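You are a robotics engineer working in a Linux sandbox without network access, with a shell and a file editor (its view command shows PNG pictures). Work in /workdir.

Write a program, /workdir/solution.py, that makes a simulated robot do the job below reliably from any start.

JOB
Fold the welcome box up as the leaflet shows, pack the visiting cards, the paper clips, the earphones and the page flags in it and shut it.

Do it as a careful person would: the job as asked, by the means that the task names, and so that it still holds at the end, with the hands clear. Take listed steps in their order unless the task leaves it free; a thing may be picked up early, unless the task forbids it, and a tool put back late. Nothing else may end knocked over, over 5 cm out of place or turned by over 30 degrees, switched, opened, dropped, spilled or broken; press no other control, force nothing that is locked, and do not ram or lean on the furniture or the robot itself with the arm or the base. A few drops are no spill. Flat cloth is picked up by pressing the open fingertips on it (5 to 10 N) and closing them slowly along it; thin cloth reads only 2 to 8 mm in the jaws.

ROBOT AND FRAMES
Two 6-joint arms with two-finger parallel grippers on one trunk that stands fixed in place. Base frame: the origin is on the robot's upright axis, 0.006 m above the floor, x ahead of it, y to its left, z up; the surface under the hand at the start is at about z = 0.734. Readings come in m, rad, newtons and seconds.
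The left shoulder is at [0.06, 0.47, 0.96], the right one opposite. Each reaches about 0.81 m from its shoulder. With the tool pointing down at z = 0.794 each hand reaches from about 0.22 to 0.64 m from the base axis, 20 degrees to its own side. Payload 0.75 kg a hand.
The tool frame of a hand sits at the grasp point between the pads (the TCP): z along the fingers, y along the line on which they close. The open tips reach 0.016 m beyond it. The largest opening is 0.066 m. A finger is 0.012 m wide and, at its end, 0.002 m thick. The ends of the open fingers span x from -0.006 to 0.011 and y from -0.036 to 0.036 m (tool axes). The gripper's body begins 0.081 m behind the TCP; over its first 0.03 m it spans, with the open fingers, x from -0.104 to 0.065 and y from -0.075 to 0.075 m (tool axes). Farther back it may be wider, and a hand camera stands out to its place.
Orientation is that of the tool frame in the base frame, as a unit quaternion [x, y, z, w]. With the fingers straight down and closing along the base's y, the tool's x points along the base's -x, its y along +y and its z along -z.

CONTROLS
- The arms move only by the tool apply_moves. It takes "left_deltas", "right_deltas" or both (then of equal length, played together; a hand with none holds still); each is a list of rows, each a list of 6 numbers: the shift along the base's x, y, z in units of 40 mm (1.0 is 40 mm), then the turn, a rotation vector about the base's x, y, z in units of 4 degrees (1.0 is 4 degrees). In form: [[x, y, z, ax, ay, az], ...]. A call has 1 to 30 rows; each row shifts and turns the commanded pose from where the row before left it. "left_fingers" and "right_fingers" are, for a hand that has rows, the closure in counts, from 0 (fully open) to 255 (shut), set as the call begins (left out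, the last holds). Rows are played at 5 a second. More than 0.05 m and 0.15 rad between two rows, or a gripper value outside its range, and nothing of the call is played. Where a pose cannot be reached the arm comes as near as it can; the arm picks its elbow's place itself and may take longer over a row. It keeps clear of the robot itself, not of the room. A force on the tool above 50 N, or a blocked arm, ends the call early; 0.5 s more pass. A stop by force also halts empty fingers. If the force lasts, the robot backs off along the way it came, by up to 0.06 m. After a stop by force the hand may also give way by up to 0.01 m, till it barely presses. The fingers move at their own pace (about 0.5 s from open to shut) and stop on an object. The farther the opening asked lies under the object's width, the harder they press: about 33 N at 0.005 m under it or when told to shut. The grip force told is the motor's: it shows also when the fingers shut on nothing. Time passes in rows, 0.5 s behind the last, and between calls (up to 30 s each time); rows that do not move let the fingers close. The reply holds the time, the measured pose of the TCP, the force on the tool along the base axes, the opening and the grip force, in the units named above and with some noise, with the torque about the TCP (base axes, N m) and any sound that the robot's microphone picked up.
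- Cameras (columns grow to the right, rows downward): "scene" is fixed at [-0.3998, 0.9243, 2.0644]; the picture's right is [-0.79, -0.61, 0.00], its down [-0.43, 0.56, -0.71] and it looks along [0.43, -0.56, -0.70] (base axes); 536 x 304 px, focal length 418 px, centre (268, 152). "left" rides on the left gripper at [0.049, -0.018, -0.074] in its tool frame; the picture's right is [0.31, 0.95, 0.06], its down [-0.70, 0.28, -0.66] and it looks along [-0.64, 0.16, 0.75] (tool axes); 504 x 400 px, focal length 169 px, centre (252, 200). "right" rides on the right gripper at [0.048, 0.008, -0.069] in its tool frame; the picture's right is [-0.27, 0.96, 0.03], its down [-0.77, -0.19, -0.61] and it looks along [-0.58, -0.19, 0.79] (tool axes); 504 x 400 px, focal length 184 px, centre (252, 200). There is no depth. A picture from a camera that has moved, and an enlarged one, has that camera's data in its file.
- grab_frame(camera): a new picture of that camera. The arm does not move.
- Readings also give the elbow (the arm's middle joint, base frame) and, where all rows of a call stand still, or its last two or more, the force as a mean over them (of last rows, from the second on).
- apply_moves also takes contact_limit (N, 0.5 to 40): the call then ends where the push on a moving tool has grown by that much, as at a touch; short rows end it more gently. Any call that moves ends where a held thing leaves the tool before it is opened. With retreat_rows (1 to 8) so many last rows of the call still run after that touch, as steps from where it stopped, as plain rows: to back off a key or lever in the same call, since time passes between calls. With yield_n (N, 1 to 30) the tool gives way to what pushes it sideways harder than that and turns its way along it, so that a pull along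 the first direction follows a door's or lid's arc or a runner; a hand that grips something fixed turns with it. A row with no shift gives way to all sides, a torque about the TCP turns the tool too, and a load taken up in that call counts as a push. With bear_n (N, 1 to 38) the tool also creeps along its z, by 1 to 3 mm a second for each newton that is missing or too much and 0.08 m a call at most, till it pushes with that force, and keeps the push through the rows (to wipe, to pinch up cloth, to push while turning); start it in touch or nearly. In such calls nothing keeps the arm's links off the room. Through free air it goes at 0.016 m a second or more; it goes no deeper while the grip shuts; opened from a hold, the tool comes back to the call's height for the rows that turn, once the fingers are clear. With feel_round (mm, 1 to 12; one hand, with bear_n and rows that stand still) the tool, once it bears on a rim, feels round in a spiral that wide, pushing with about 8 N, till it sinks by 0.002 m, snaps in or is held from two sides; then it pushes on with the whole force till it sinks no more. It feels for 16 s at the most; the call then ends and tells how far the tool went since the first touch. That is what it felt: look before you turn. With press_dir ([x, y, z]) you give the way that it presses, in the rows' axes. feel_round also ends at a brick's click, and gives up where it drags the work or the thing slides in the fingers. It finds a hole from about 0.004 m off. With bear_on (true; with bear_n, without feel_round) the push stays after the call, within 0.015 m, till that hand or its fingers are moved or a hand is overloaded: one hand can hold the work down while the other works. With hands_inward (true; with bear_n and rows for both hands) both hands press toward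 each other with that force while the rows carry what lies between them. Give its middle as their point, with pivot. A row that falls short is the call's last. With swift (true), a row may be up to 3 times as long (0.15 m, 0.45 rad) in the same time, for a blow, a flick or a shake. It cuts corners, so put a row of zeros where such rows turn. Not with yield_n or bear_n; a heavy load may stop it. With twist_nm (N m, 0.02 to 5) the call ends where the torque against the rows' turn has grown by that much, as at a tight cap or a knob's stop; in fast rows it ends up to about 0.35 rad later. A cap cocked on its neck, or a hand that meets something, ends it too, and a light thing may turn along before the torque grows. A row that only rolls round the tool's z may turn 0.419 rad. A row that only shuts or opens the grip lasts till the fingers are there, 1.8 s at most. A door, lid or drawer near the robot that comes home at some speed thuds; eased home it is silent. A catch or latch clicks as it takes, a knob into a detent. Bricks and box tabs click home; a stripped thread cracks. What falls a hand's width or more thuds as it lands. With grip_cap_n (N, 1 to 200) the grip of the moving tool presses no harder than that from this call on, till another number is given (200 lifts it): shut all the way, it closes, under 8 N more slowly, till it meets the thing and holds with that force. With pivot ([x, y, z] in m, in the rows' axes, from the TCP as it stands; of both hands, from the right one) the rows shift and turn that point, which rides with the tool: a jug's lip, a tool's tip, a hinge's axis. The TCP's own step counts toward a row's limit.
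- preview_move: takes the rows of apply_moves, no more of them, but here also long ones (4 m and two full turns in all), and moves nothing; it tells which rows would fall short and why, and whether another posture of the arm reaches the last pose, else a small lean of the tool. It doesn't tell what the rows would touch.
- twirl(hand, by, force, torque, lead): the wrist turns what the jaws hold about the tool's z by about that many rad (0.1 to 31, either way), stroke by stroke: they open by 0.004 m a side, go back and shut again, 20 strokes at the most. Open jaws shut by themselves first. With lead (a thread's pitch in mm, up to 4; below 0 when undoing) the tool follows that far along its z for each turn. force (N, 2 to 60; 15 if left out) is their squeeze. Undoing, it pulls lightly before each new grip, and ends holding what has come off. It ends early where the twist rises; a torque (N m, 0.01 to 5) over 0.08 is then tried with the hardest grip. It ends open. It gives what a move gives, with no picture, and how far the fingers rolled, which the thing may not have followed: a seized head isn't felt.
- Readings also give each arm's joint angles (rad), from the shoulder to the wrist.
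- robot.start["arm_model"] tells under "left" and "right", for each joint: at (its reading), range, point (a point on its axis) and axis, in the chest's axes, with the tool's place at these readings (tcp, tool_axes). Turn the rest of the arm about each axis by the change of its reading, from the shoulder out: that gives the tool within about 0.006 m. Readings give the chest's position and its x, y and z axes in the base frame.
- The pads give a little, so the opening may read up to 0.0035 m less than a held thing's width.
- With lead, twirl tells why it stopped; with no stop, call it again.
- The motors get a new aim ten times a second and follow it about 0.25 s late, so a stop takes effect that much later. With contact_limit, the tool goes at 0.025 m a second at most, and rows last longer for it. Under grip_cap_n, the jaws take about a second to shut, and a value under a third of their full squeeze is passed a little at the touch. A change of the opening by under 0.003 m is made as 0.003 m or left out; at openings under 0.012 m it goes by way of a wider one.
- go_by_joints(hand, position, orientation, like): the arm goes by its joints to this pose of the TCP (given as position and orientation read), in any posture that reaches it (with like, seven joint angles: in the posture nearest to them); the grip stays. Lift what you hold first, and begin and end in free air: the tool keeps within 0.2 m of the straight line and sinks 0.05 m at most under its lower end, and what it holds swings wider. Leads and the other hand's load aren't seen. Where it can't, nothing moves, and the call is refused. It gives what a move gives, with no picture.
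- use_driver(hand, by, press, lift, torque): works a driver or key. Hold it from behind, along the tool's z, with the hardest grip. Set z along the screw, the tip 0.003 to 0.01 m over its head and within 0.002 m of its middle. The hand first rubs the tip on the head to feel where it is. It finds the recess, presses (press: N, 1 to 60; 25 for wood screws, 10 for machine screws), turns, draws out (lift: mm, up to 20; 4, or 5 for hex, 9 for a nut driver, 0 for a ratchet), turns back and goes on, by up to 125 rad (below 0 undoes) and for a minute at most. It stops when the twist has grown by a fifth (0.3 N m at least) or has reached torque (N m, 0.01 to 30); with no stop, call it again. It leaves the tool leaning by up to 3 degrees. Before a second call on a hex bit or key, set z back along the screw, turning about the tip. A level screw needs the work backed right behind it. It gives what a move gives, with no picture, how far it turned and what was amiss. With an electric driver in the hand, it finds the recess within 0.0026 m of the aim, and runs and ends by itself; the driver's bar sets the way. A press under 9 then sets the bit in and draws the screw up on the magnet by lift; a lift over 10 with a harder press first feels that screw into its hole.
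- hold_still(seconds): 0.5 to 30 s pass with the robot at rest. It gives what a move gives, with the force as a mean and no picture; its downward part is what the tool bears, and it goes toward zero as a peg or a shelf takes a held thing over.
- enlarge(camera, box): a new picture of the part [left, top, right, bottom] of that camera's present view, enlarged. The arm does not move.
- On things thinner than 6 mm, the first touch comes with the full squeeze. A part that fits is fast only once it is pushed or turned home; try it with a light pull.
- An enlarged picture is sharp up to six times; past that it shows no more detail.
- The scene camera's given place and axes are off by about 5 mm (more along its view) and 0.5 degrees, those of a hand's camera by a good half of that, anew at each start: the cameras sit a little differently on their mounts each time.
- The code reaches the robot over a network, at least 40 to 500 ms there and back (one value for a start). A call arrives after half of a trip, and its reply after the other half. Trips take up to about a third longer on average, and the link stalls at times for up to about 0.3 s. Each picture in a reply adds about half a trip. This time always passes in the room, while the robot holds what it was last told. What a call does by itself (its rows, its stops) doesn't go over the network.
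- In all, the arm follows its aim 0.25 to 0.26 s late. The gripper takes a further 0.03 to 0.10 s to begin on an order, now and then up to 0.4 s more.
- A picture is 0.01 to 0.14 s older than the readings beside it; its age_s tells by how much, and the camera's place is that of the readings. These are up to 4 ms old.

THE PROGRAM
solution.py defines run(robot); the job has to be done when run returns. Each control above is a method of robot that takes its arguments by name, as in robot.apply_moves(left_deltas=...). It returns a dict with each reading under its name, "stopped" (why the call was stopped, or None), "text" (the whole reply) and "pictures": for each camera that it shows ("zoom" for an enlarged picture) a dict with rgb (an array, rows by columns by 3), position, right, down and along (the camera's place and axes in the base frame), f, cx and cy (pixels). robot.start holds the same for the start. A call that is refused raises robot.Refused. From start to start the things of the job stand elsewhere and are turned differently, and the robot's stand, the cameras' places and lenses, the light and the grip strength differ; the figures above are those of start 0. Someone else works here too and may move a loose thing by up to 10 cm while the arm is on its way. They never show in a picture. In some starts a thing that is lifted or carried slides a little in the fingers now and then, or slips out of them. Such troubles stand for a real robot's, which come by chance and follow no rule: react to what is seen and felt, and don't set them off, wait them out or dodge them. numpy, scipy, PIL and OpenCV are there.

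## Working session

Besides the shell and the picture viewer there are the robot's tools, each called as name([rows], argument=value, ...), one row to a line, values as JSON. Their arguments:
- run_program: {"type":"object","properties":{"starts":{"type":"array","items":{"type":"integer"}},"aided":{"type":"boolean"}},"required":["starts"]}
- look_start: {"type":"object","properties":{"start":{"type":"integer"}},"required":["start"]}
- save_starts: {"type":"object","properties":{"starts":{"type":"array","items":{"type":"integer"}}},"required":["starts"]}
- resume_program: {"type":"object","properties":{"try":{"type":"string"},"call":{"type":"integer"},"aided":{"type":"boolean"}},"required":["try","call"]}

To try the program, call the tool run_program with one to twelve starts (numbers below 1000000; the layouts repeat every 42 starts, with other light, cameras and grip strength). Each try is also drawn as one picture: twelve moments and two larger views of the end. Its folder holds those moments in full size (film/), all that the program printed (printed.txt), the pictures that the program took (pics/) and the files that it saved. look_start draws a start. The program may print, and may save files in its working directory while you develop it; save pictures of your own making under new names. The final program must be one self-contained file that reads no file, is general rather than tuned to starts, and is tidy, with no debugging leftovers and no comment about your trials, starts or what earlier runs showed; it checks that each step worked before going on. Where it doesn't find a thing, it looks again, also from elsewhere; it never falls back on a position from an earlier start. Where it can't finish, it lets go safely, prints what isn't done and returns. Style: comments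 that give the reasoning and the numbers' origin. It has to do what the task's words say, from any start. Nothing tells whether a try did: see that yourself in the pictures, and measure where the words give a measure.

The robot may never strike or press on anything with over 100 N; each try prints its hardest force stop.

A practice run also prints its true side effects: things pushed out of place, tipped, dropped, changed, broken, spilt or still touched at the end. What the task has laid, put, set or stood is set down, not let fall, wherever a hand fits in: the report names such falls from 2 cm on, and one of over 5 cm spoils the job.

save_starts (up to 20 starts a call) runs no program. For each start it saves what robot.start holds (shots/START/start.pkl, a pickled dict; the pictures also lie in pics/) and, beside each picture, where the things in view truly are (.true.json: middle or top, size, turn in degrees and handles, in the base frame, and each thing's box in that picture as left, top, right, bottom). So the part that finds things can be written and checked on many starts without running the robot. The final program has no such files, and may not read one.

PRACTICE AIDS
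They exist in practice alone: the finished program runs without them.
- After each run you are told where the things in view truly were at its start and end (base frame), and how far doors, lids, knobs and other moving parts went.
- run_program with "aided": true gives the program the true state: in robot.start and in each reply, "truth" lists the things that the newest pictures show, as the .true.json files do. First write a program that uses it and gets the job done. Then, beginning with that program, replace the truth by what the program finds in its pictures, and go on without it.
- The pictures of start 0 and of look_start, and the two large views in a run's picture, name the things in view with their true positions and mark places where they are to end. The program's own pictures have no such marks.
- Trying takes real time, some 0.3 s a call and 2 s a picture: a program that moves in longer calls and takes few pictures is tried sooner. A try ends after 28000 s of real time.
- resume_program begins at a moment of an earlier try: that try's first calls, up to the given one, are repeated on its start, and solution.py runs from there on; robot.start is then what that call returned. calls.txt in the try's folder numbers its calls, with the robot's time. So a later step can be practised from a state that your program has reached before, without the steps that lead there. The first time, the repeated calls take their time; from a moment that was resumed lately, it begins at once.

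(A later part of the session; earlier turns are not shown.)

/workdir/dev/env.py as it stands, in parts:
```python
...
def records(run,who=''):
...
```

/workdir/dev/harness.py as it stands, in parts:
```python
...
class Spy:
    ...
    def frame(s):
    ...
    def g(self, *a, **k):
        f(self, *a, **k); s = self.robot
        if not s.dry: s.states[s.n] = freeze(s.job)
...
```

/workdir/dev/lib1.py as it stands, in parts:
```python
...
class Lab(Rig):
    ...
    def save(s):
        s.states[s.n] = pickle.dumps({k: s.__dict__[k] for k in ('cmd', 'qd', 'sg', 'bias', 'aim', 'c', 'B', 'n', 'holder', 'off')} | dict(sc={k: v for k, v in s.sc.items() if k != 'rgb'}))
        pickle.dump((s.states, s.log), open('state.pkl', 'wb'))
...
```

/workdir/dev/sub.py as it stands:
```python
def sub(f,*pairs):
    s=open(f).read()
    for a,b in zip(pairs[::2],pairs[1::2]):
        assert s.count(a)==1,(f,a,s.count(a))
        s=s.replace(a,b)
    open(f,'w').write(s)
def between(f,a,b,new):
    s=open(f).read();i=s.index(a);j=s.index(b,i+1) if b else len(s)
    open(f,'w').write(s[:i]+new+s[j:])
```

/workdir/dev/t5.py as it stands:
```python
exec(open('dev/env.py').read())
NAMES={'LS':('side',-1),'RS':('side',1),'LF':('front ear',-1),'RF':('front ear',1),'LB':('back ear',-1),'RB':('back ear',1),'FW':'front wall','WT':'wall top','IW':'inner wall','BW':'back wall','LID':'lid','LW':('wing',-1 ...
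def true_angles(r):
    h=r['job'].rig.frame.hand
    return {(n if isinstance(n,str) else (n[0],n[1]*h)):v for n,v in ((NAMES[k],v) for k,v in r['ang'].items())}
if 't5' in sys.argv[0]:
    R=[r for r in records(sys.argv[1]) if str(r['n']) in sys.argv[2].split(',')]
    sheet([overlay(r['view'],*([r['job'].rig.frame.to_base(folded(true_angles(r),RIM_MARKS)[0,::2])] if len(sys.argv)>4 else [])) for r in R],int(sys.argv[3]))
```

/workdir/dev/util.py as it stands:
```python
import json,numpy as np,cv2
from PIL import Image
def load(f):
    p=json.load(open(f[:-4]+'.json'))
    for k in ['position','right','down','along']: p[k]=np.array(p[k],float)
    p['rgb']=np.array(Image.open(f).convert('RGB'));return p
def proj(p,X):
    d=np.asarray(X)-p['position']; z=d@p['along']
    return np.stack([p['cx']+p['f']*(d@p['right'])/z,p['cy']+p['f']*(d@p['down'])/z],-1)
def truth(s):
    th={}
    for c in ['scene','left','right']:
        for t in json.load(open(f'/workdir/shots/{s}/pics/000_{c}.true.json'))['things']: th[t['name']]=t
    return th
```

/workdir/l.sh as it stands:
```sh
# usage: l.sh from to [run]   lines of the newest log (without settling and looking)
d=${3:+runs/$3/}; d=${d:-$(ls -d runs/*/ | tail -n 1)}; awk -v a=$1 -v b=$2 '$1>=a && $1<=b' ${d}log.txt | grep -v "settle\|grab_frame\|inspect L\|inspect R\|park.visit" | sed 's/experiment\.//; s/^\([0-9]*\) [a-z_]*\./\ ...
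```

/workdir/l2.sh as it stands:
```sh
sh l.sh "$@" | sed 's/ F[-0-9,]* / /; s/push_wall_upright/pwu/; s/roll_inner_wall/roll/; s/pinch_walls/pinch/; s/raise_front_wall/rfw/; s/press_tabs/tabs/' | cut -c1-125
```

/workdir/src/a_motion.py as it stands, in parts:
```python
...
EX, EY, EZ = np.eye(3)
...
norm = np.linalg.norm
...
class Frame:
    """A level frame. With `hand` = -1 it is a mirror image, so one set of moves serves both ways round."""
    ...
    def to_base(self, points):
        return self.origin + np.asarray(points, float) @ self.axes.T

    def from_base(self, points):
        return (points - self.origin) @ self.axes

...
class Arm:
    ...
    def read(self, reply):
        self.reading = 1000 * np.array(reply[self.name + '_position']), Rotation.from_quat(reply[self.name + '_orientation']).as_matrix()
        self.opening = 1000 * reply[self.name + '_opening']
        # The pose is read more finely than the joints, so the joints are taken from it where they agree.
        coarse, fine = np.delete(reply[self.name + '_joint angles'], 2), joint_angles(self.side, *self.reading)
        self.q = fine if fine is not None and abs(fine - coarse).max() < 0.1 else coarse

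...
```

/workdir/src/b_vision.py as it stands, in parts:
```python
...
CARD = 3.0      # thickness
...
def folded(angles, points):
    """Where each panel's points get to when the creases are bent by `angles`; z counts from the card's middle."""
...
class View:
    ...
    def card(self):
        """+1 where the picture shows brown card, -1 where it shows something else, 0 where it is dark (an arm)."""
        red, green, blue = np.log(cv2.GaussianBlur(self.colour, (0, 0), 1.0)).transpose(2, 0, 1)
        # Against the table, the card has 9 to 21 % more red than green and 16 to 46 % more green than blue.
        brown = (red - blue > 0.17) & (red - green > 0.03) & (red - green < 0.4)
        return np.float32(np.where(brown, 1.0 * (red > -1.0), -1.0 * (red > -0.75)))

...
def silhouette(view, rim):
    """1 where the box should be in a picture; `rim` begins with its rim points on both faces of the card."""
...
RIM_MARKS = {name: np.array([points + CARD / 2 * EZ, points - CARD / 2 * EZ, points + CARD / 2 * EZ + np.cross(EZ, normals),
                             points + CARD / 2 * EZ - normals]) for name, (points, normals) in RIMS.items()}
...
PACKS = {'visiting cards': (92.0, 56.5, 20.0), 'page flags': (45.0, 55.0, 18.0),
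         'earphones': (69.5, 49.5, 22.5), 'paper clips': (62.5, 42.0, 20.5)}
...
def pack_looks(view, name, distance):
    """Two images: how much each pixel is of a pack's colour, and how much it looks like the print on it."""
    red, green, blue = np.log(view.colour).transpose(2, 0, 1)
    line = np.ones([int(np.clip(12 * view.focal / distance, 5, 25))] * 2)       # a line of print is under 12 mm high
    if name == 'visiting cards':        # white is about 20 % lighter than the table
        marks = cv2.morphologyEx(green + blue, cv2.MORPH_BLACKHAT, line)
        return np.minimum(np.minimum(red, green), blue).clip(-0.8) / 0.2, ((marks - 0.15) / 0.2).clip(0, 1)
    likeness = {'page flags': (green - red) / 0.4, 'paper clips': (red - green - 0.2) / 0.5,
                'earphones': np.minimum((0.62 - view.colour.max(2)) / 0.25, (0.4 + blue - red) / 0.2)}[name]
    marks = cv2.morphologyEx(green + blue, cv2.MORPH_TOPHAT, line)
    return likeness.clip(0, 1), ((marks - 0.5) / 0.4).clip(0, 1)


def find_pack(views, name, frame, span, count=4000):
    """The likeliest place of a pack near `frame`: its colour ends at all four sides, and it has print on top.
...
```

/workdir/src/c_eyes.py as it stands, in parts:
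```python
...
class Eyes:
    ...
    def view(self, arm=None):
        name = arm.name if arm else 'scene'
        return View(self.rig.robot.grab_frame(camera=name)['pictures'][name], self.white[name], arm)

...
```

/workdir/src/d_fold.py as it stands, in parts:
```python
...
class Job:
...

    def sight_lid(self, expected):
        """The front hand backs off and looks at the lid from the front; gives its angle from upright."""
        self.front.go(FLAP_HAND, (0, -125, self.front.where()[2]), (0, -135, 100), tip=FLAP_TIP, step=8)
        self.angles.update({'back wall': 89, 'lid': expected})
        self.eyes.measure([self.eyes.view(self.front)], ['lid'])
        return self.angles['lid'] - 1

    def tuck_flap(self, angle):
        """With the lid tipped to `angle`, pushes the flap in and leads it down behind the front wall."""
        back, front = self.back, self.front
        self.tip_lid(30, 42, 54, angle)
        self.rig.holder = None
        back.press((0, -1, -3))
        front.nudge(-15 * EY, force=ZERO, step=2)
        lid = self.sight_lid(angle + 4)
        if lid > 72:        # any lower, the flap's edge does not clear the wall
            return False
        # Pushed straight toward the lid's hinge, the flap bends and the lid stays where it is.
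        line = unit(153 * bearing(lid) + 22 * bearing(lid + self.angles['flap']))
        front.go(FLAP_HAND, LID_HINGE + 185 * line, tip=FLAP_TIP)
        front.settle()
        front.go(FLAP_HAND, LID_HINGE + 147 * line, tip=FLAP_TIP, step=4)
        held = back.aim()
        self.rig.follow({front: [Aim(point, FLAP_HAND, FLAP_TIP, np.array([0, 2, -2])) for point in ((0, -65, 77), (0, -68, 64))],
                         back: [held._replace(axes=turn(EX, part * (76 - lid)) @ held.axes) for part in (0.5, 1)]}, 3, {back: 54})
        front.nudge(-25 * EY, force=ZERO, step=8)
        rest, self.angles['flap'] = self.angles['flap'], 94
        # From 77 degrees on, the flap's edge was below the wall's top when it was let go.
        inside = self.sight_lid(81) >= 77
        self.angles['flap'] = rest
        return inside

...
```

```bash
cd /workdir && sh l.sh 112 214 072_start4 | cut -c1-120 | grep -v "^1[2-4][0-9] \(give\|touch\)"
```

```text
115 TRACK True err 4,-8,-0.1 at 408,0,0 t219
116 hold R 0,30,97.7 e0,0,-2 F-1,-1,-1 w66.0 box-3,8,0 
117 hold R -2,30,7.9 e-2,0,-1 F5,3,-4 
119 touch R 1,32,4.3 e1,2,4 F3,5,-7 
120 press R 1,32,3.5 e0,0,-1 f0,0,-24 F3,3,-30 
124 TRACK True err 4,-8,-0.1 at 408,0,0 t236
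125 pry L -140,53,81.1 e-2,-2,1 F0,0,-2 w66.0 
126 pry L -139,53,7.1 e-1,-2,1 F-2,2,-2 
130 pry L -141,56,-1.3 e-2,1,-0 f0,0,-4 F-1,3,1 
131 pry L -135,57,-1.0 e2,2,0 f7,0,-4 F11,-8,-9 
133 pry L -135,57,-1.0 e0,2,0 f15,0,-2 F20,-12,-8 
134 pry L -132,55,31.8 e1,-1,-0 F-4,7,3 LS9 
135 pry L -134,56,102.2 e-1,-1,0 F1,-1,4 
139 TRACK True err 3,-7,-0.3 at 408,1,0 t264
139 MEASURE LS=7/9
140 pry L -140,55,80.8 e0,0,1 F-1,2,-2 w66.0 box-3,7,0 
141 pry L -140,54,7.4 e1,-1,1 F-1,2,-3 box-3,8,0 
145 pry L -142,55,-1.3 e-1,0,0 f0,0,-4 F-2,4,1 
146 pry L -133,58,-1.5 e5,3,-0 f7,0,-4 F8,-5,-8 
148 pry L -133,57,-1.1 e0,2,0 f17,0,-2 F21,-10,-6 LS10 
149 pry L -130,54,32.5 e1,-2,1 F-4,7,2 LS35 
150 pry L -132,56,101.7 e-1,-1,-0 F0,-1,4 
154 TRACK True err 3,-7,-0.1 at 409,2,-0 t293
154 MEASURE LS=36/35
155 pry L 138,54,79.7 e-1,-1,-0 F12,-6,-1 w66.0 box-3,7,0 
156 pry L 138,54,7.2 e-1,-1,1 F11,-6,-3 
158 touch L 141,54,0.9 e2,-1,4 F11,-7,-6 
159 pry L 139,55,0.7 e0,0,-0 f0,0,-4 F-11,7,1 
160 pry L 135,57,0.9 e-2,2,0 f-7,0,-4 F-24,10,5 box-3,8,0 
161 give_way L 134,58,0.9 e-1,3,0 f-7,0,-4 F-25,9,4 box-3,8,1 
162 give_way L 134,58,0.9 e0,3,0 f-7,0,-4 F-25,9,4 
163 pry L 130,62,3.2 e-4,7,2 f-15,0,-2 F-23,3,3 RS2 box-7,9,2 
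164 give_way L 124,64,2.2 e-6,9,1 f-15,0,-2 F-27,4,3 LS34 box-11,7,4 
165 give_way L 122,66,3.1 e-2,11,2 f-15,0,-2 F-28,5,3 RS1 box-12,8,4 
166 pry L 119,66,36.4 e-1,1,0 F10,-5,-2 box-13,8,5 
167 pry L 119,66,106.0 e-1,0,0 F2,0,4 
171 TRACK True err 3,-8,-0.1 at 399,2,4 t322
171 MEASURE RS=0/0
172 pry L 140,54,80.5 e-1,-1,0 F9,-6,-1 w66.0 box-3,7,0 
173 pry L 140,55,5.6 e0,0,-0 F8,-5,-3 box-3,7,1 
176 touch L 141,55,0.9 e1,0,4 F9,-7,-5 
177 pry L 139,57,0.6 e-1,2,-0 f0,0,-4 F-9,7,3 
178 pry L 134,57,0.9 e-4,2,-0 f-7,0,-4 F-14,3,2 
179 give_way L 133,59,0.7 e-1,4,-0 f-7,0,-4 F-20,9,4 box-4,8,1 
180 give_way L 133,59,0.7 e0,4,-0 f-7,0,-4 F-21,8,4 
181 pry L 130,62,4.2 e-3,7,3 f-17,0,-2 F-29,4,4 RS4 box-5,9,2 
182 give_way L 123,64,1.9 e-7,9,1 f-17,0,-2 F-23,3,4 box-11,8,4 
183 give_way L 116,66,1.7 e-7,11,1 f-17,0,-2 F-26,3,2 RB1 box-15,6,7 
184 pry L 113,68,34.5 e-1,1,-0 F6,-5,-1 box-19,4,8 
185 pry L 113,67,105.4 e-1,1,1 F1,0,4 box-20,4,8 
189 TRACK True err 3,-7,-0.5 at 382,-3,12 t354
189 MEASURE RS=0/0
190 pry L 138,54,80.8 e0,-1,1 F6,-7,-2 w66.0 box-2,8,0 
191 pry L 137,55,6.2 e-1,0,0 F6,-5,-3 
194 touch L 138,55,0.8 e0,0,4 F5,-3,-4 
195 pry L 136,57,0.8 e-2,2,0 f0,0,-4 F-6,6,2 
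196 pry L 134,58,0.7 e-1,3,-0 f-7,0,-4 F-17,8,5 box-3,8,0 
197 give_way L 134,59,0.7 e0,4,-0 f-7,0,-4 F-18,8,4 
198 pry L 122,63,1.8 e-12,8,1 f-19,0,-2 F-20,1,0 box-11,5,5 
199 pry L 118,67,30.9 e-2,4,-4 F4,-3,-1 RF1 box-19,0,8 
200 pry L 119,65,104.1 e0,2,-1 F1,-1,4 
204 TRACK True err 3,-7,-0.5 at 367,-14,19 t383
204 MEASURE RS=0/0
205 pry L 138,57,80.2 e-1,2,0 F6,-6,-2 w66.0 box-1,8,0 
206 pry L 139,56,8.3 e0,1,2 F3,-4,-3 
209 touch L 139,56,0.6 e0,1,4 F4,-6,-7 
210 pry L 138,57,0.4 e0,2,-0 f0,0,-4 F-4,6,1 
211 pry L 135,59,0.6 e-2,4,-0 f-7,0,-4 F-14,8,3 
212 give_way L 135,59,0.6 e0,4,-0 f-7,0,-4 F-13,6,2 
213 pry L 118,63,1.2 e-16,8,1 f-22,0,-2 F4,-6,-2 LS33 box-12,0,6 STOP stopped in row 6 (left hand): the arm was blocked 
214 stand_clear R 80,6,5.3 e-1,1,-0 F2,1,-6 w65.8 stops so far: 1
```

```bash
cd /workdir && sh l.sh 820 905 072_start10 | sed 's/tuck_flap/tf/; s/sight_lid/sl/; s/tip_lid/tl/; s/ F[-0-9,]* / /' | cut -c1-100 | grep -v "brace\| sl R"; echo; sh l.sh 694 712 072_start6 | sed 's/tuck_flap/tf/; s/sight_lid/sl/; s/tip_lid/tl/; s/ F[-0-9,]* / /' | cut -c1-100
```

```text
823 shut L 0,321,151.6 e0,1,2 w0.0 
824 shut L 0,251,70.8 e0,1,1 
825 get_behind_lid L 1,204,101.4 e1,-1,1 
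826 get_behind_lid L 0,176,100.1 e0,1,0 BW45 
827 get_behind_lid L 1,136,85.5 e1,1,0 w59.7 BW72 LID8 
828 get_behind_lid L 1,132,70.9 e1,2,1 BW77 
829 shut L 2,127,38.4 e2,2,0 LB89 BW78 LID9 
833 tl L -4,82,37.1 e-4,-1,-1 f0,-7,-3 w60.5 LB91 RB91 FW90 BW90 LID30 box6,-3,0 
834 tl L -4,82,36.8 e-4,-1,-1 f0,-7,-3 w59.7 LB92 RB93 BW91 LID42 
835 tl L -3,82,37.9 e-3,-1,-0 f0,-7,-3 w56.9 LB93 LID53 
836 tl L -3,82,38.2 e-3,-1,0 f0,-7,-3 w56.9 LID59 
837 press L -3,84,35.2 e0,2,-3 f0,-1,-3 LB92 LID62 box6,-1,0 
838 tf R 1,-97,30.7 e1,1,1 RB92 FW89 BW90 LID64 box6,0,0 
840 MEASURE LID=65/64
841 tf R -1,-93,110.2 e-1,1,0 LB90 
843 tf R 3,-63,96.2 e3,-5,-2 FL96 
844 tf L -2,85,35.3 e1,3,-3 f0,-1,-3 w53.8 R -1,-68,62.4 e-1,0,-2 f0,2,-2 F-1,1,-4 LID76 FL102 box6,
845 tf R 0,-93,64.6 e0,0,1 FL97 
847 MEASURE LID=77/76
852 tl L -5,80,34.7 e-5,-3,-3 f0,-7,-3 w60.8 LF91 FW90 LID49 FL72 box4,-5,0 
853 tl L -8,81,32.0 e-8,-2,-6 f0,-7,-3 w58.9 LF90 box4,-4,0 
854 tl L -8,80,33.3 e-8,-3,-5 f0,-7,-3 w58.9 LID59 
855 tl L -8,80,34.0 e-8,-3,-4 f0,-7,-3 w59.3 LID61 
856 press L -8,82,30.6 e0,2,-3 f0,-1,-3 LID64 box4,-3,0 
857 tf R 1,-99,30.8 e1,-1,1 FW89 box4,-2,0 
859 MEASURE LID=65/64
860 tf R -1,-95,109.3 e-1,-1,0 
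862 tf R 5,-63,96.6 e5,-5,-0 LID65 FL101 
863 tf L -7,83,31.7 e1,3,-2 f0,-1,-3 w53.8 R -1,-69,62.6 e-1,-1,-1 f0,2,-2 F0,0,-2 LID76 FL106 box5,
864 tf R 2,-93,63.9 e2,0,-0 FL97 box4,-4,0 
866 MEASURE LID=77/76
871 tl L -7,80,33.0 e-7,-3,-5 f0,-7,-3 w60.8 LF91 FW90 LID49 FL72 box5,-5,0 
872 tl L -8,81,31.1 e-8,-2,-7 f0,-7,-3 w58.9 LF90 box5,-4,0 
873 tl L -8,80,32.4 e-8,-3,-6 f0,-7,-3 w58.9 LID60 
874 tl L -8,81,32.5 e-8,-2,-6 f0,-7,-3 w56.9 LID68 
875 press L -7,83,28.7 e1,2,-4 f0,-1,-3 LID72 box5,-3,0 
876 tf R 0,-98,32.1 e0,1,2 FW89 LID73 box6,-2,0 
878 MEASURE LID=87/73
883 tl L -7,80,33.2 e-7,-3,-5 f0,-7,-3 w61.2 LF91 FW90 LID49 box5,-4,0 
884 tl L -8,81,31.7 e-8,-2,-6 f0,-7,-3 w59.3 LF90 box6,-4,0 
885 tl L -8,81,32.8 e-8,-2,-5 f0,-7,-3 w59.3 LID59 box5,-4,0 
886 tl L -8,80,32.5 e-8,-3,-6 f0,-7,-3 w59.7 LID58 box6,-4,0 
887 press L -8,83,27.5 e0,2,-5 f0,-1,-3 LID63 FL71 box6,-2,0 
888 tf R 0,-97,32.0 e0,1,2 FW89 LID64 box6,-1,0 
890 MEASURE LID=65/64
891 tf R -1,-93,110.9 e-1,1,1 
894 tf R 4,-64,96.3 e4,-7,-1 FL97 
895 tf L -7,83,30.6 e1,3,-2 f0,-1,-3 w54.2 R -2,-69,62.5 e-2,-1,-1 f0,2,-2 F-1,0,-2 LID74 FL103 box6
896 tf R 1,-93,64.6 e1,0,1 FL72 
898 MEASURE LID=75/74
903 shut L -7,284,98.0 e1,-26,-4 LB86 LID45 
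904 shut L -8,307,103.8 e0,-3,1 
905 let_go R 1,-185,140.5 e1,-1,0 BW50 LID44 box5,-5,0 

694 tl L -5,82,35.1 e-5,-1,-3 f0,-7,-3 w57.1 LID62 
695 press L -4,83,33.4 e1,1,-2 f0,-1,-3 LID64 box1,-1,1 
696 tf R -1,-99,30.7 e-1,0,1 FW89 box1,0,1 
697 sl R -1,-137,99.7 e-1,-2,-0 
698 MEASURE LID=66/64
699 tf R -2,-97,107.9 e-2,-2,0 LB90 RB90 
702 tf R 4,-63,95.7 e4,-4,-0 LID65 FL100 
703 tf L -4,84,33.2 e1,3,-2 f0,-1,-3 w53.7 R -1,-69,61.5 e-1,-1,-3 f0,2,-2 F-1,1,-3 LID77 FL105 box1
704 tf R 0,-92,64.2 e0,1,0 FL97 box-2,-5,1 
705 sl R 0,-134,99.5 e0,1,-1 
706 MEASURE LID=78/77
707 shut R -1,-53,109.6 e-1,0,-0 
708 shut R -1,-53,58.1 e-1,0,0 LID91 FL89 
709 shut LID92 
710 shut L -6,286,99.7 e-1,-25,-5 FL88 
711 shut L -7,310,104.8 e-2,-2,-0 
712 let_go R -1,-155,166.8 e-1,-2,-1 LID91 box-3,-6,1 
```

```bash
cd /workdir
python3 dev/t5.py 072_start10 840,847,878,898,939,1038 3; grep -E "^(93[0-9]|103[0-8]) " runs/072_start10/log.txt | grep -o "^[0-9]* \|LID[0-9]\+\|FL[-0-9]*" | tr '\n' ' '
```

```text
930  931  932  932  933  934  935  LID71 FL92 936  LID76 FL99 937  FL97 938  939  939  1030  1031  1032  1033  1034  LID63 FL94 1035  LID80 FL96 1036  FL95 1037  1038  1038  
```

View /workdir/pics/m.png

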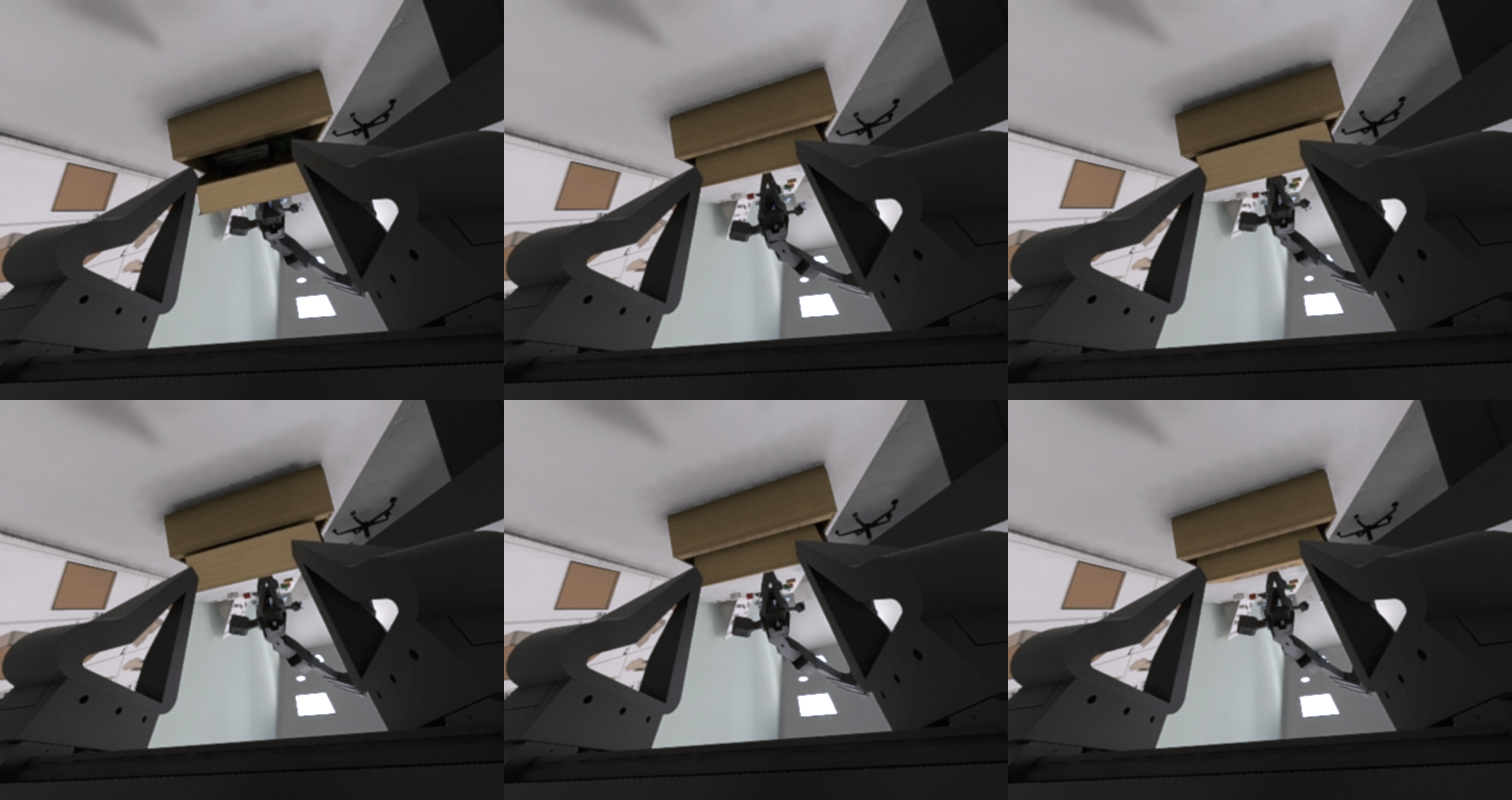

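```bash
cd /workdir && f(){ sh l.sh $1 $2 $3 | sed 's/tuck_flap/tf/; s/sight_lid/sl/; s/tip_lid/tl/' | cut -c1-110; }; f 939 956 072_start10; f 1039 1050 072_start10; echo; f 707 714 072_start16; echo; f 821 828 072_start7; grep -h "lid_panels.fold\|MEASURE FL" runs/072_start10/log.txt | grep -o "FL[=0-9/]\+" | tr '\n' ' '
```

```text
939 MEASURE LID=89/76
940 shut R -1,-53,111.2 e-1,0,1 F7,4,-1 
941 shut R 2,-38,88.0 e2,15,30 F3,0,-22 LID78 
942 insist R 2,-37,87.5 e2,16,30 f0,0,-3 F3,-2,-21 
943 insist R 2,-37,87.4 e2,16,29 f0,0,-6 F2,-3,-24 box7,-4,1 
944 insist R 2,-36,86.7 e2,17,29 f0,0,-9 F4,-2,-28 
945 insist R 1,-35,86.6 e1,18,29 f0,0,-10 F0,-3,-27 
946 shut LID79 box7,-5,1 
947 shut L -8,285,101.8 e-2,-27,-3 F-6,2,3 LW96 RW107 
948 shut L -9,309,106.7 e-2,-3,2 F-5,3,2 
949 let_go R 2,-153,170.4 e2,0,2 F-5,-3,3 BW48 LID45 LW94 RW95 FL72 
951 shut 
955 TRACK True err -6,2,0.2 at 409,-16,1 t2529
955 MEASURE BW=19/48 LID=-12/45
956 brace R 1,-135,102.4 e1,0,2 F-6,-4,3 w65.5 LB86 RB89 box6,-2,0 
1039 shut R -1,-55,110.9 e-1,-2,1 F6,5,-2 
1040 shut R 3,-41,85.1 e3,12,27 F3,-2,-20 BW90 FL96 box9,-3,0 
1041 insist R 3,-40,84.8 e3,13,27 f0,0,-3 F0,-3,-20 LID79 FL97 
1042 insist R 3,-40,84.5 e3,13,27 f0,0,-6 F5,0,-23 LID80 FL96 
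1043 insist R 3,-40,84.2 e3,13,26 f0,0,-9 F2,-2,-25 
1044 insist R 4,-40,84.0 e4,13,26 f0,0,-10 F4,0,-25 
1045 shut LID84 FL95 
1046 shut L -10,287,98.1 e-2,-25,-4 F-6,2,3 LW117 RW87 box9,-4,0 
1047 shut L -9,309,102.6 e-1,-3,0 F-6,2,2 
1048 let_go R 1,-154,170.2 e1,-1,2 F-6,-4,1 BW49 LID49 LW94 RW88 FL72 
1050 shut 

707 MEASURE LID=83/79
708 shut R 0,-53,110.7 e0,0,1 F3,6,-2 
709 shut R 0,-54,59.8 e0,-1,2 F-1,1,-2 LID90 FL90 
710 insist R -1,-55,56.7 e-1,-2,-1 f0,0,-2 F-1,0,-2 LID91 FL89 
711 shut LID92 FL88 box-4,-4,1 
712 shut L -5,286,100.6 e0,-25,-5 F-7,1,2 
713 shut L -7,309,105.1 e-2,-2,-0 F-5,1,2 
714 let_go R 1,-153,169.3 e1,0,1 F-5,-4,2 BW87 FL87 

821 MEASURE LID=79/78
822 shut L -1,-53,109.6 e-1,0,-0 F4,3,-1 box1,-3,1 
823 shut L -4,-53,58.0 e-4,0,0 F1,0,-3 LID91 FL89 box1,-3,2 
824 shut 
825 shut R -5,286,103.0 e1,-24,-5 F-7,4,2 
826 shut R -6,309,109.0 e0,-1,2 F-6,3,2 
827 let_go L 1,-155,168.8 e1,-2,1 F-6,-3,2 LID92 FL88 box1,-3,1 
FL=20/14 FL40 FL120 FL71 FL=68/71 
```

```bash
cd /workdir && cat > dev/t11.py <<'EOF'
exec(open('dev/env.py').read())
for run in sys.argv[1:]:
  for d in sorted(glob.glob('/workdir/runs/%s*'%run)):
    A=pickle.load(open(d+'/state.pkl','rb'))[1]
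    k=[i for i,r in enumerate(A) if 'sight_lid' in r['caller']]
    if not k: continue
    th=A[k[0]-1]['th']; b=th['welcome box']; f=Frame(1000*np.array(b['centre']),b['yaw']); print(d[-11:],end=' ')
    for n in PACKS:
        t=th[n]; g=Frame(1000*np.array(t['centre']),t['yaw']); c=f.from_base(g.to_base(500*np.array([(x*t['size'][0],y*t['size'][1],t['size'][2]) for x in(-1,1) for y in(-1,1)])))
        print('%s x%.0f..%.0f y%.0f..%.0f z%.0f a%.0f |'%(n[-5:],c[:,0].min(),c[:,0].max(),c[:,1].min(),c[:,1].max(),c[:,2].max(),(t['yaw']-b['yaw']+45)%90-45),end=' ')
    print()
EOF
python3 dev/t11.py 072; python3 - <<'EOF'
exec(open('/workdir/dev/env.py').read())
S=np.array([[1000*np.array(truth(n)[k]['size'][:2]) for k in PACKS] for n in range(20) if all(k in truth(n) for k in PACKS)])
print(len(S)); print(S.min(0).ravel(),S.max(0).ravel()); print(np.sort(S[:,0].max(1)+S[:,1].min(1))); print(np.sort(S[:,2].max(1)+S[:,3].max(1)))
EOF
grep -h "PACK" runs/072_start10/log.txt | tail -n 9 | cut -c1-60
```

```text
072_start10 cards x-23..81 y5..73 z20 a-4 | flags x-85..-31 y9..71 z18 a8 | hones x-72..2 y-50..4 z22 a1 | clips x8..68 y-47..-5 z21 a1 | 
072_start16 cards x-64..24 y3..57 z22 a0 | flags x23..72 y6..62 z18 a5 | hones x-75..-10 y-54..-8 z24 a0 | clips x6..67 y-52..-9 z20 a1 | 
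/072_start6 cards x-76..22 y-1..59 z22 a0 | flags x30..74 y9..63 z20 a0 | hones x-4..52 y-428..-356 z20 a9 | clips x3..67 y-48..-5 z22 a0 | 
/072_start7 cards x-76..19 y0..58 z22 a0 | flags x27..75 y0..60 z20 a0 | hones x-3..70 y-55..-3 z24 a0 | clips x-70..-12 y-52..-12 z22 a0 | 
20
[85. 52. 51. 42. 65. 46. 58. 39.] [100.  61.  59.  48.  74.  53.  67.  45.]
[131. 132. 132. 132. 133. 133. 133. 134. 134. 135. 136. 136. 141. 141. 141. 141. 143. 143. 145. 145.]
[124. 126. 126. 126. 128. 129. 129. 129. 129. 129. 130. 130. 131. 131. 133. 134. 135. 136. 137. 140.]
786 PACK clips 1/25 0.00 err -206,312,37 size -1,2
786 PACK clips 1/65 0.00 err -304,423,23 size -3,-3
786 PACK clips 1/65 0.00 err -303,326,29 size 6,1
790 PACK clips 2/20 0.93 err -6,1,-0 size -0,-0
790 PACK clips 1/4 0.95 err -5,1,-0 size -0,0
815 PACK cards 1/25 1.00 err -6,3,-1 size 2,3
815 PACK flags 1/25 0.79 err -5,3,0 size -1,1
815 PACK hones 1/25 0.73 err -6,3,0 size 2,-0
815 PACK clips 1/25 0.73 err -4,2,0 size 4,-2
```

```bash
cd /workdir
for n in 6 7 10 16; do echo "== $n"; grep -h "PACK" runs/072_start$n/log.txt | grep "1/25\|1/65" | awk '{split($7,e,","); ok=(e[1]*e[1]+e[2]*e[2]<400)?"+":"-"; if (ok=="+" || $5>0.15) printf "%s:%s%s%s ", $1,substr($3,1,2),ok,$5}'; echo; done
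```

```text
== 6
596:ca-0.17 620:ca+1.00 648:ca+1.00 648:fl+0.58 648:ho-0.31 675:ca+1.00 675:fl+0.80 675:ho-0.34 675:cl+0.77 
== 7
707:ca+1.00 735:ca+1.00 735:fl+0.88 735:ho-0.25 735:ho-0.23 763:ca+1.00 763:fl+0.81 763:ho+0.56 791:ca+1.00 791:fl+0.84 791:ho+0.59 791:cl+0.64 
== 10
731:ca+1.00 756:ca+1.00 756:fl+0.82 786:ca+1.00 786:fl+0.81 786:ho+0.75 815:ca+1.00 815:fl+0.79 815:ho+0.73 815:cl+0.73 
== 16
584:ca+1.00 613:ca+1.00 613:fl+0.53 613:ho-0.27 651:ca+1.00 651:fl+0.50 651:ho+0.70 678:ca+1.00 678:fl+0.49 678:ho+0.81 678:cl+0.69 
```

```bash
cd /workdir && python3 dev/t5.py 072_start6 648,675 2 && cp pics/m.png pics/a.png && python3 dev/t5.py 072_start16 676,678 2 && python3 - <<'EOF'
from PIL import Image
a=Image.open('/workdir/pics/a.png');b=Image.open('/workdir/pics/m.png')
c=Image.new('RGB',(a.width,600));c.paste(a.crop((0,0,a.width,300)),(0,0));c.paste(b.crop((0,0,a.width,300)),(0,300));c.save('/workdir/pics/m.png')
EOF
```

```text
(no output)
```

View /workdir/pics/m.png

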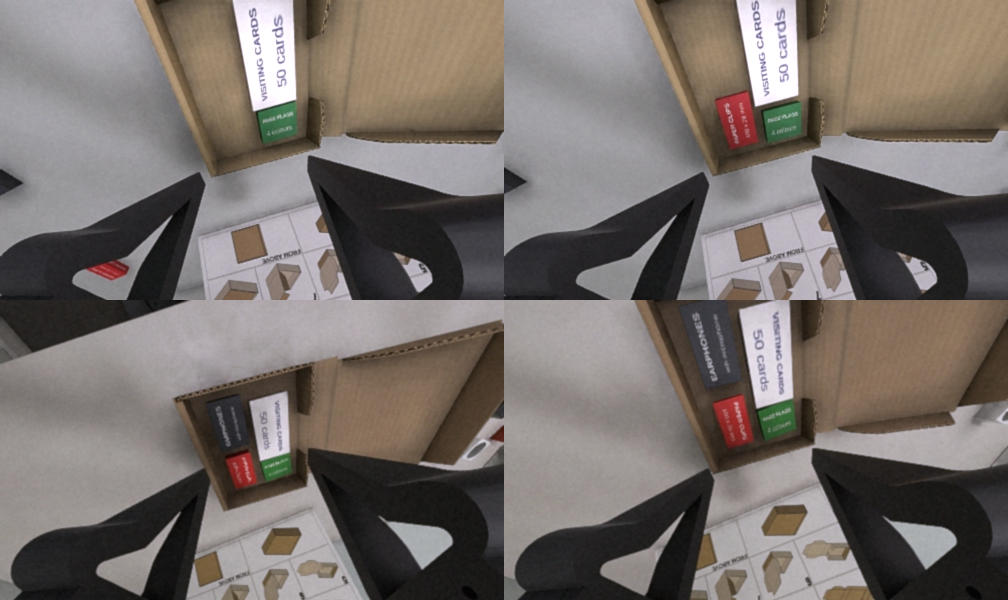

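```bash
cd /workdir && sh l.sh 503 557 072_start10 | cut -c1-90 | grep -v "w66\|w65"; for n in 6 7 16; do grep -B3 "MEASURE [LR]W\|MEASURE FL" runs/072_start$n/log.txt | grep TRACK | awk '{printf "%s ",$7}'; echo; done
```

```text
503 pry L 128,222,-0.9 e2,-1,0 f0,0,-4 F-9,5,2 
504 pry L 122,224,-0.9 e-2,1,0 f-7,0,-4 F-19,6,3 
505 give_way L 120,225,-0.8 e-2,2,0 f-7,0,-4 F-21,6,3 box8,-3,0 tilt1 
506 give_way L 118,226,-1.1 e-2,3,-0 f-7,0,-4 F-22,7,2 box9,-4,2 tilt1 
507 give_way L 117,227,-0.7 e-1,4,0 f-7,0,-4 F-22,6,3 box10,-4,2 tilt1 
508 give_way L 117,228,-0.8 e0,5,0 f-7,0,-4 F-21,6,2 
509 pry L 113,232,0.2 e-5,9,1 f-15,0,-2 F-17,-2,3 BW1 RW2 box13,-3,4 tilt1 
510 give_way L 109,234,2.1 e-3,11,3 f-15,0,-2 F-28,2,2 RW4 box16,-3,6 tilt1 
511 give_way L 107,236,2.0 e-2,13,3 f-15,0,-2 F-29,3,2 box19,-3,7 tilt1 
512 give_way L 90,225,2.3 e-17,2,3 f-15,0,-2 F-14,-1,-4 box22,-3,7 tilt1 
513 pry L 90,226,28.1 e1,1,-2 F6,-3,-2 box26,-7,6 tilt1 
514 pry L 91,226,99.4 e2,1,-1 F0,0,3 
518 TRACK True err -6,3,0.5 at 434,-100,3 t1359
518 MEASURE RW=-3/0
520 pry L 128,223,5.7 e0,0,-0 F-1,0,-2 
525 touch L 128,221,-0.6 e1,-2,2 F6,-4,-2 
526 pry L 126,222,-0.7 e-1,-1,-0 f0,0,-4 F-10,6,3 
527 pry L 122,223,-0.9 e-4,0,-0 f-7,0,-4 F-17,7,3 box6,-4,0 tilt1 
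528 give_way L 119,225,-0.2 e-3,2,0 f-7,0,-4 F-20,8,2 BW2 RW1 box6,-3,1 tilt1 
529 give_way L 117,227,0.0 e-2,4,1 f-7,0,-4 F-20,7,3 box7,-3,1 tilt2 
530 give_way L 116,227,-0.0 e-1,4,1 f-7,0,-4 F-20,7,4 box7,-3,2 tilt2 
531 give_way L 115,228,0.1 e-1,5,1 f-7,0,-4 F-21,7,4 
532 give_way L 115,228,0.4 e-1,5,1 f-7,0,-4 F-21,6,4 RW2 box8,-3,2 tilt2 
533 pry L 136,225,6.7 e1,2,2 F9,-5,-2 
534 pry L 139,226,77.0 e3,3,2 F-1,0,3 
538 TRACK True err -6,3,0.3 at 437,-100,6 t1399
538 MEASURE RW=-2/0
540 pry L 126,225,7.9 e1,2,2 F-1,2,-2 
542 touch L 127,223,-1.1 e2,0,2 F7,-4,-2 
543 touch L 129,221,-0.7 e4,-2,4 F0,0,-1 
544 pry L 126,224,-1.0 e1,1,-0 f0,0,-4 F-3,2,2 
545 pry L 122,226,0.2 e-1,3,1 f-7,0,-4 F-20,7,3 RW2 
546 give_way L 121,227,0.5 e-1,4,1 f-7,0,-4 F-19,7,3 box6,-3,0 tilt2 
547 pry L 117,231,3.4 e-4,8,4 f-19,0,-2 F-26,2,2 RW6 box10,-1,1 tilt2 
548 give_way L 115,234,5.0 e-2,11,6 f-19,0,-2 F-31,2,2 RW9 box11,-1,3 tilt2 
549 give_way L 114,236,5.2 e-2,13,6 f-19,0,-2 F-31,3,1 box12,0,3 tilt2 
550 give_way L 112,237,5.4 e-1,14,6 f-19,0,-2 F-29,1,0 box13,0,4 tilt2 
551 give_way L 112,237,5.4 e0,14,6 f-19,0,-2 F-31,2,0 
552 pry L 112,237,33.3 e0,0,-0 F6,-4,-2 RW35 box14,0,4 tilt2 
553 pry L 114,237,106.6 e2,1,3 F0,0,4 
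557 TRACK True err -6,3,0.5 at 445,-95,11 t1440
557 MEASURE RW=38/35
407,-112,3 407,-111,3 405,-114,2 406,-116,2 407,-114,2 407,-115,2 
413,106,-3 413,107,-3 409,111,-2 405,111,-1 405,111,-1 406,110,-1 406,111,-1 
413,-106,1 412,-106,1 409,-108,0 406,-108,-0 406,-108,-0 407,-108,-0 407,-108,-0 
```

```bash
cd /workdir && cat > dev/t12.py <<'EOF'
exec(open('dev/t5.py').read())
for run in sys.argv[1:]:
  for r in records(run,'sight_lid'):
    if r['ang']['FL']<50: continue
    j=r['job'];v=r['view'];f=j.rig.frame;A=dict(j.angles); card=v.card()-0.4
    g=np.arange(50,93.); sc=[(card*silhouette(v,f.to_base(folded({**A,'lid':a},RIM_MARKS)))).sum() for a in g]
    print('%d:%.0f/%.0f'%(r['n'],g[np.argmax(sc)]-1,r['ang']['LID']+r['ang']['BW']-90),end=' ')
  print()
EOF
python3 dev/t12.py 072_start10 072_start6 072_start7 072_start16
python3 - <<'EOF'
exec(open('/workdir/dev/sub.py').read())
sub('/workdir/src/b_vision.py',"np.minimum((0.62 - view.colour.max(2)) / 0.25, (0.4 + blue - red) / 0.2)}[name]","np.min([(0.62 - view.colour.max(2)) / 0.25, (0.4 + blue - red) / 0.2, (0.5 + red - green) / 0.2], axis=0)}[name]")
EOF
cat > dev/t13.py <<'EOF'
exec(open('dev/t5.py').read())
for run in sys.argv[1:]:
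  for r in records(run,'inspect'):
    j=r['job']
    if not j.packer.slots or r['ang']['BW']>47: continue
    f=j.rig.frame; p=find_pack([r['view']],'earphones',Frame(f.to_base(CARD*EZ)),(65,55,90),6000)
    print('%d:%s%.2f'%(r['n'],'+' if norm(p.frame.origin[:2]-1000*np.array(r['th']['earphones']['centre'][:2]))<20 else '-',p.score),end=' ')
  print()
EOF
python3 dev/t13.py 072_start6 072_start7 072_start16
```

```text
840:65/64 847:91/76 859:65/64 866:91/77 878:75/74 890:65/64 898:76/74 932:69/69 939:89/76 977:70/70 985:89/75 997:67/66 1004:89/77 1017:76/75 1029:63/62 1038:90/79 1084:71/70 1092:88/80 
698:65/64 706:81/77 
814:61/61 821:80/78 
700:64/63 707:89/79 
594:-0.02 596:-0.02 618:-0.08 620:-0.05 646:-0.12 648:-0.21 673:-0.29 675:-0.29 
674:-0.03 676:-0.03 705:-0.05 707:-0.07 733:-0.21 735:-0.21 761:+0.69 763:+0.68 789:+0.79 791:+0.72 
555:-0.02 557:-0.02 582:-0.09 584:-0.04 611:-0.11 613:-0.16 649:+0.70 651:+0.29 676:+0.81 678:+0.29 
```

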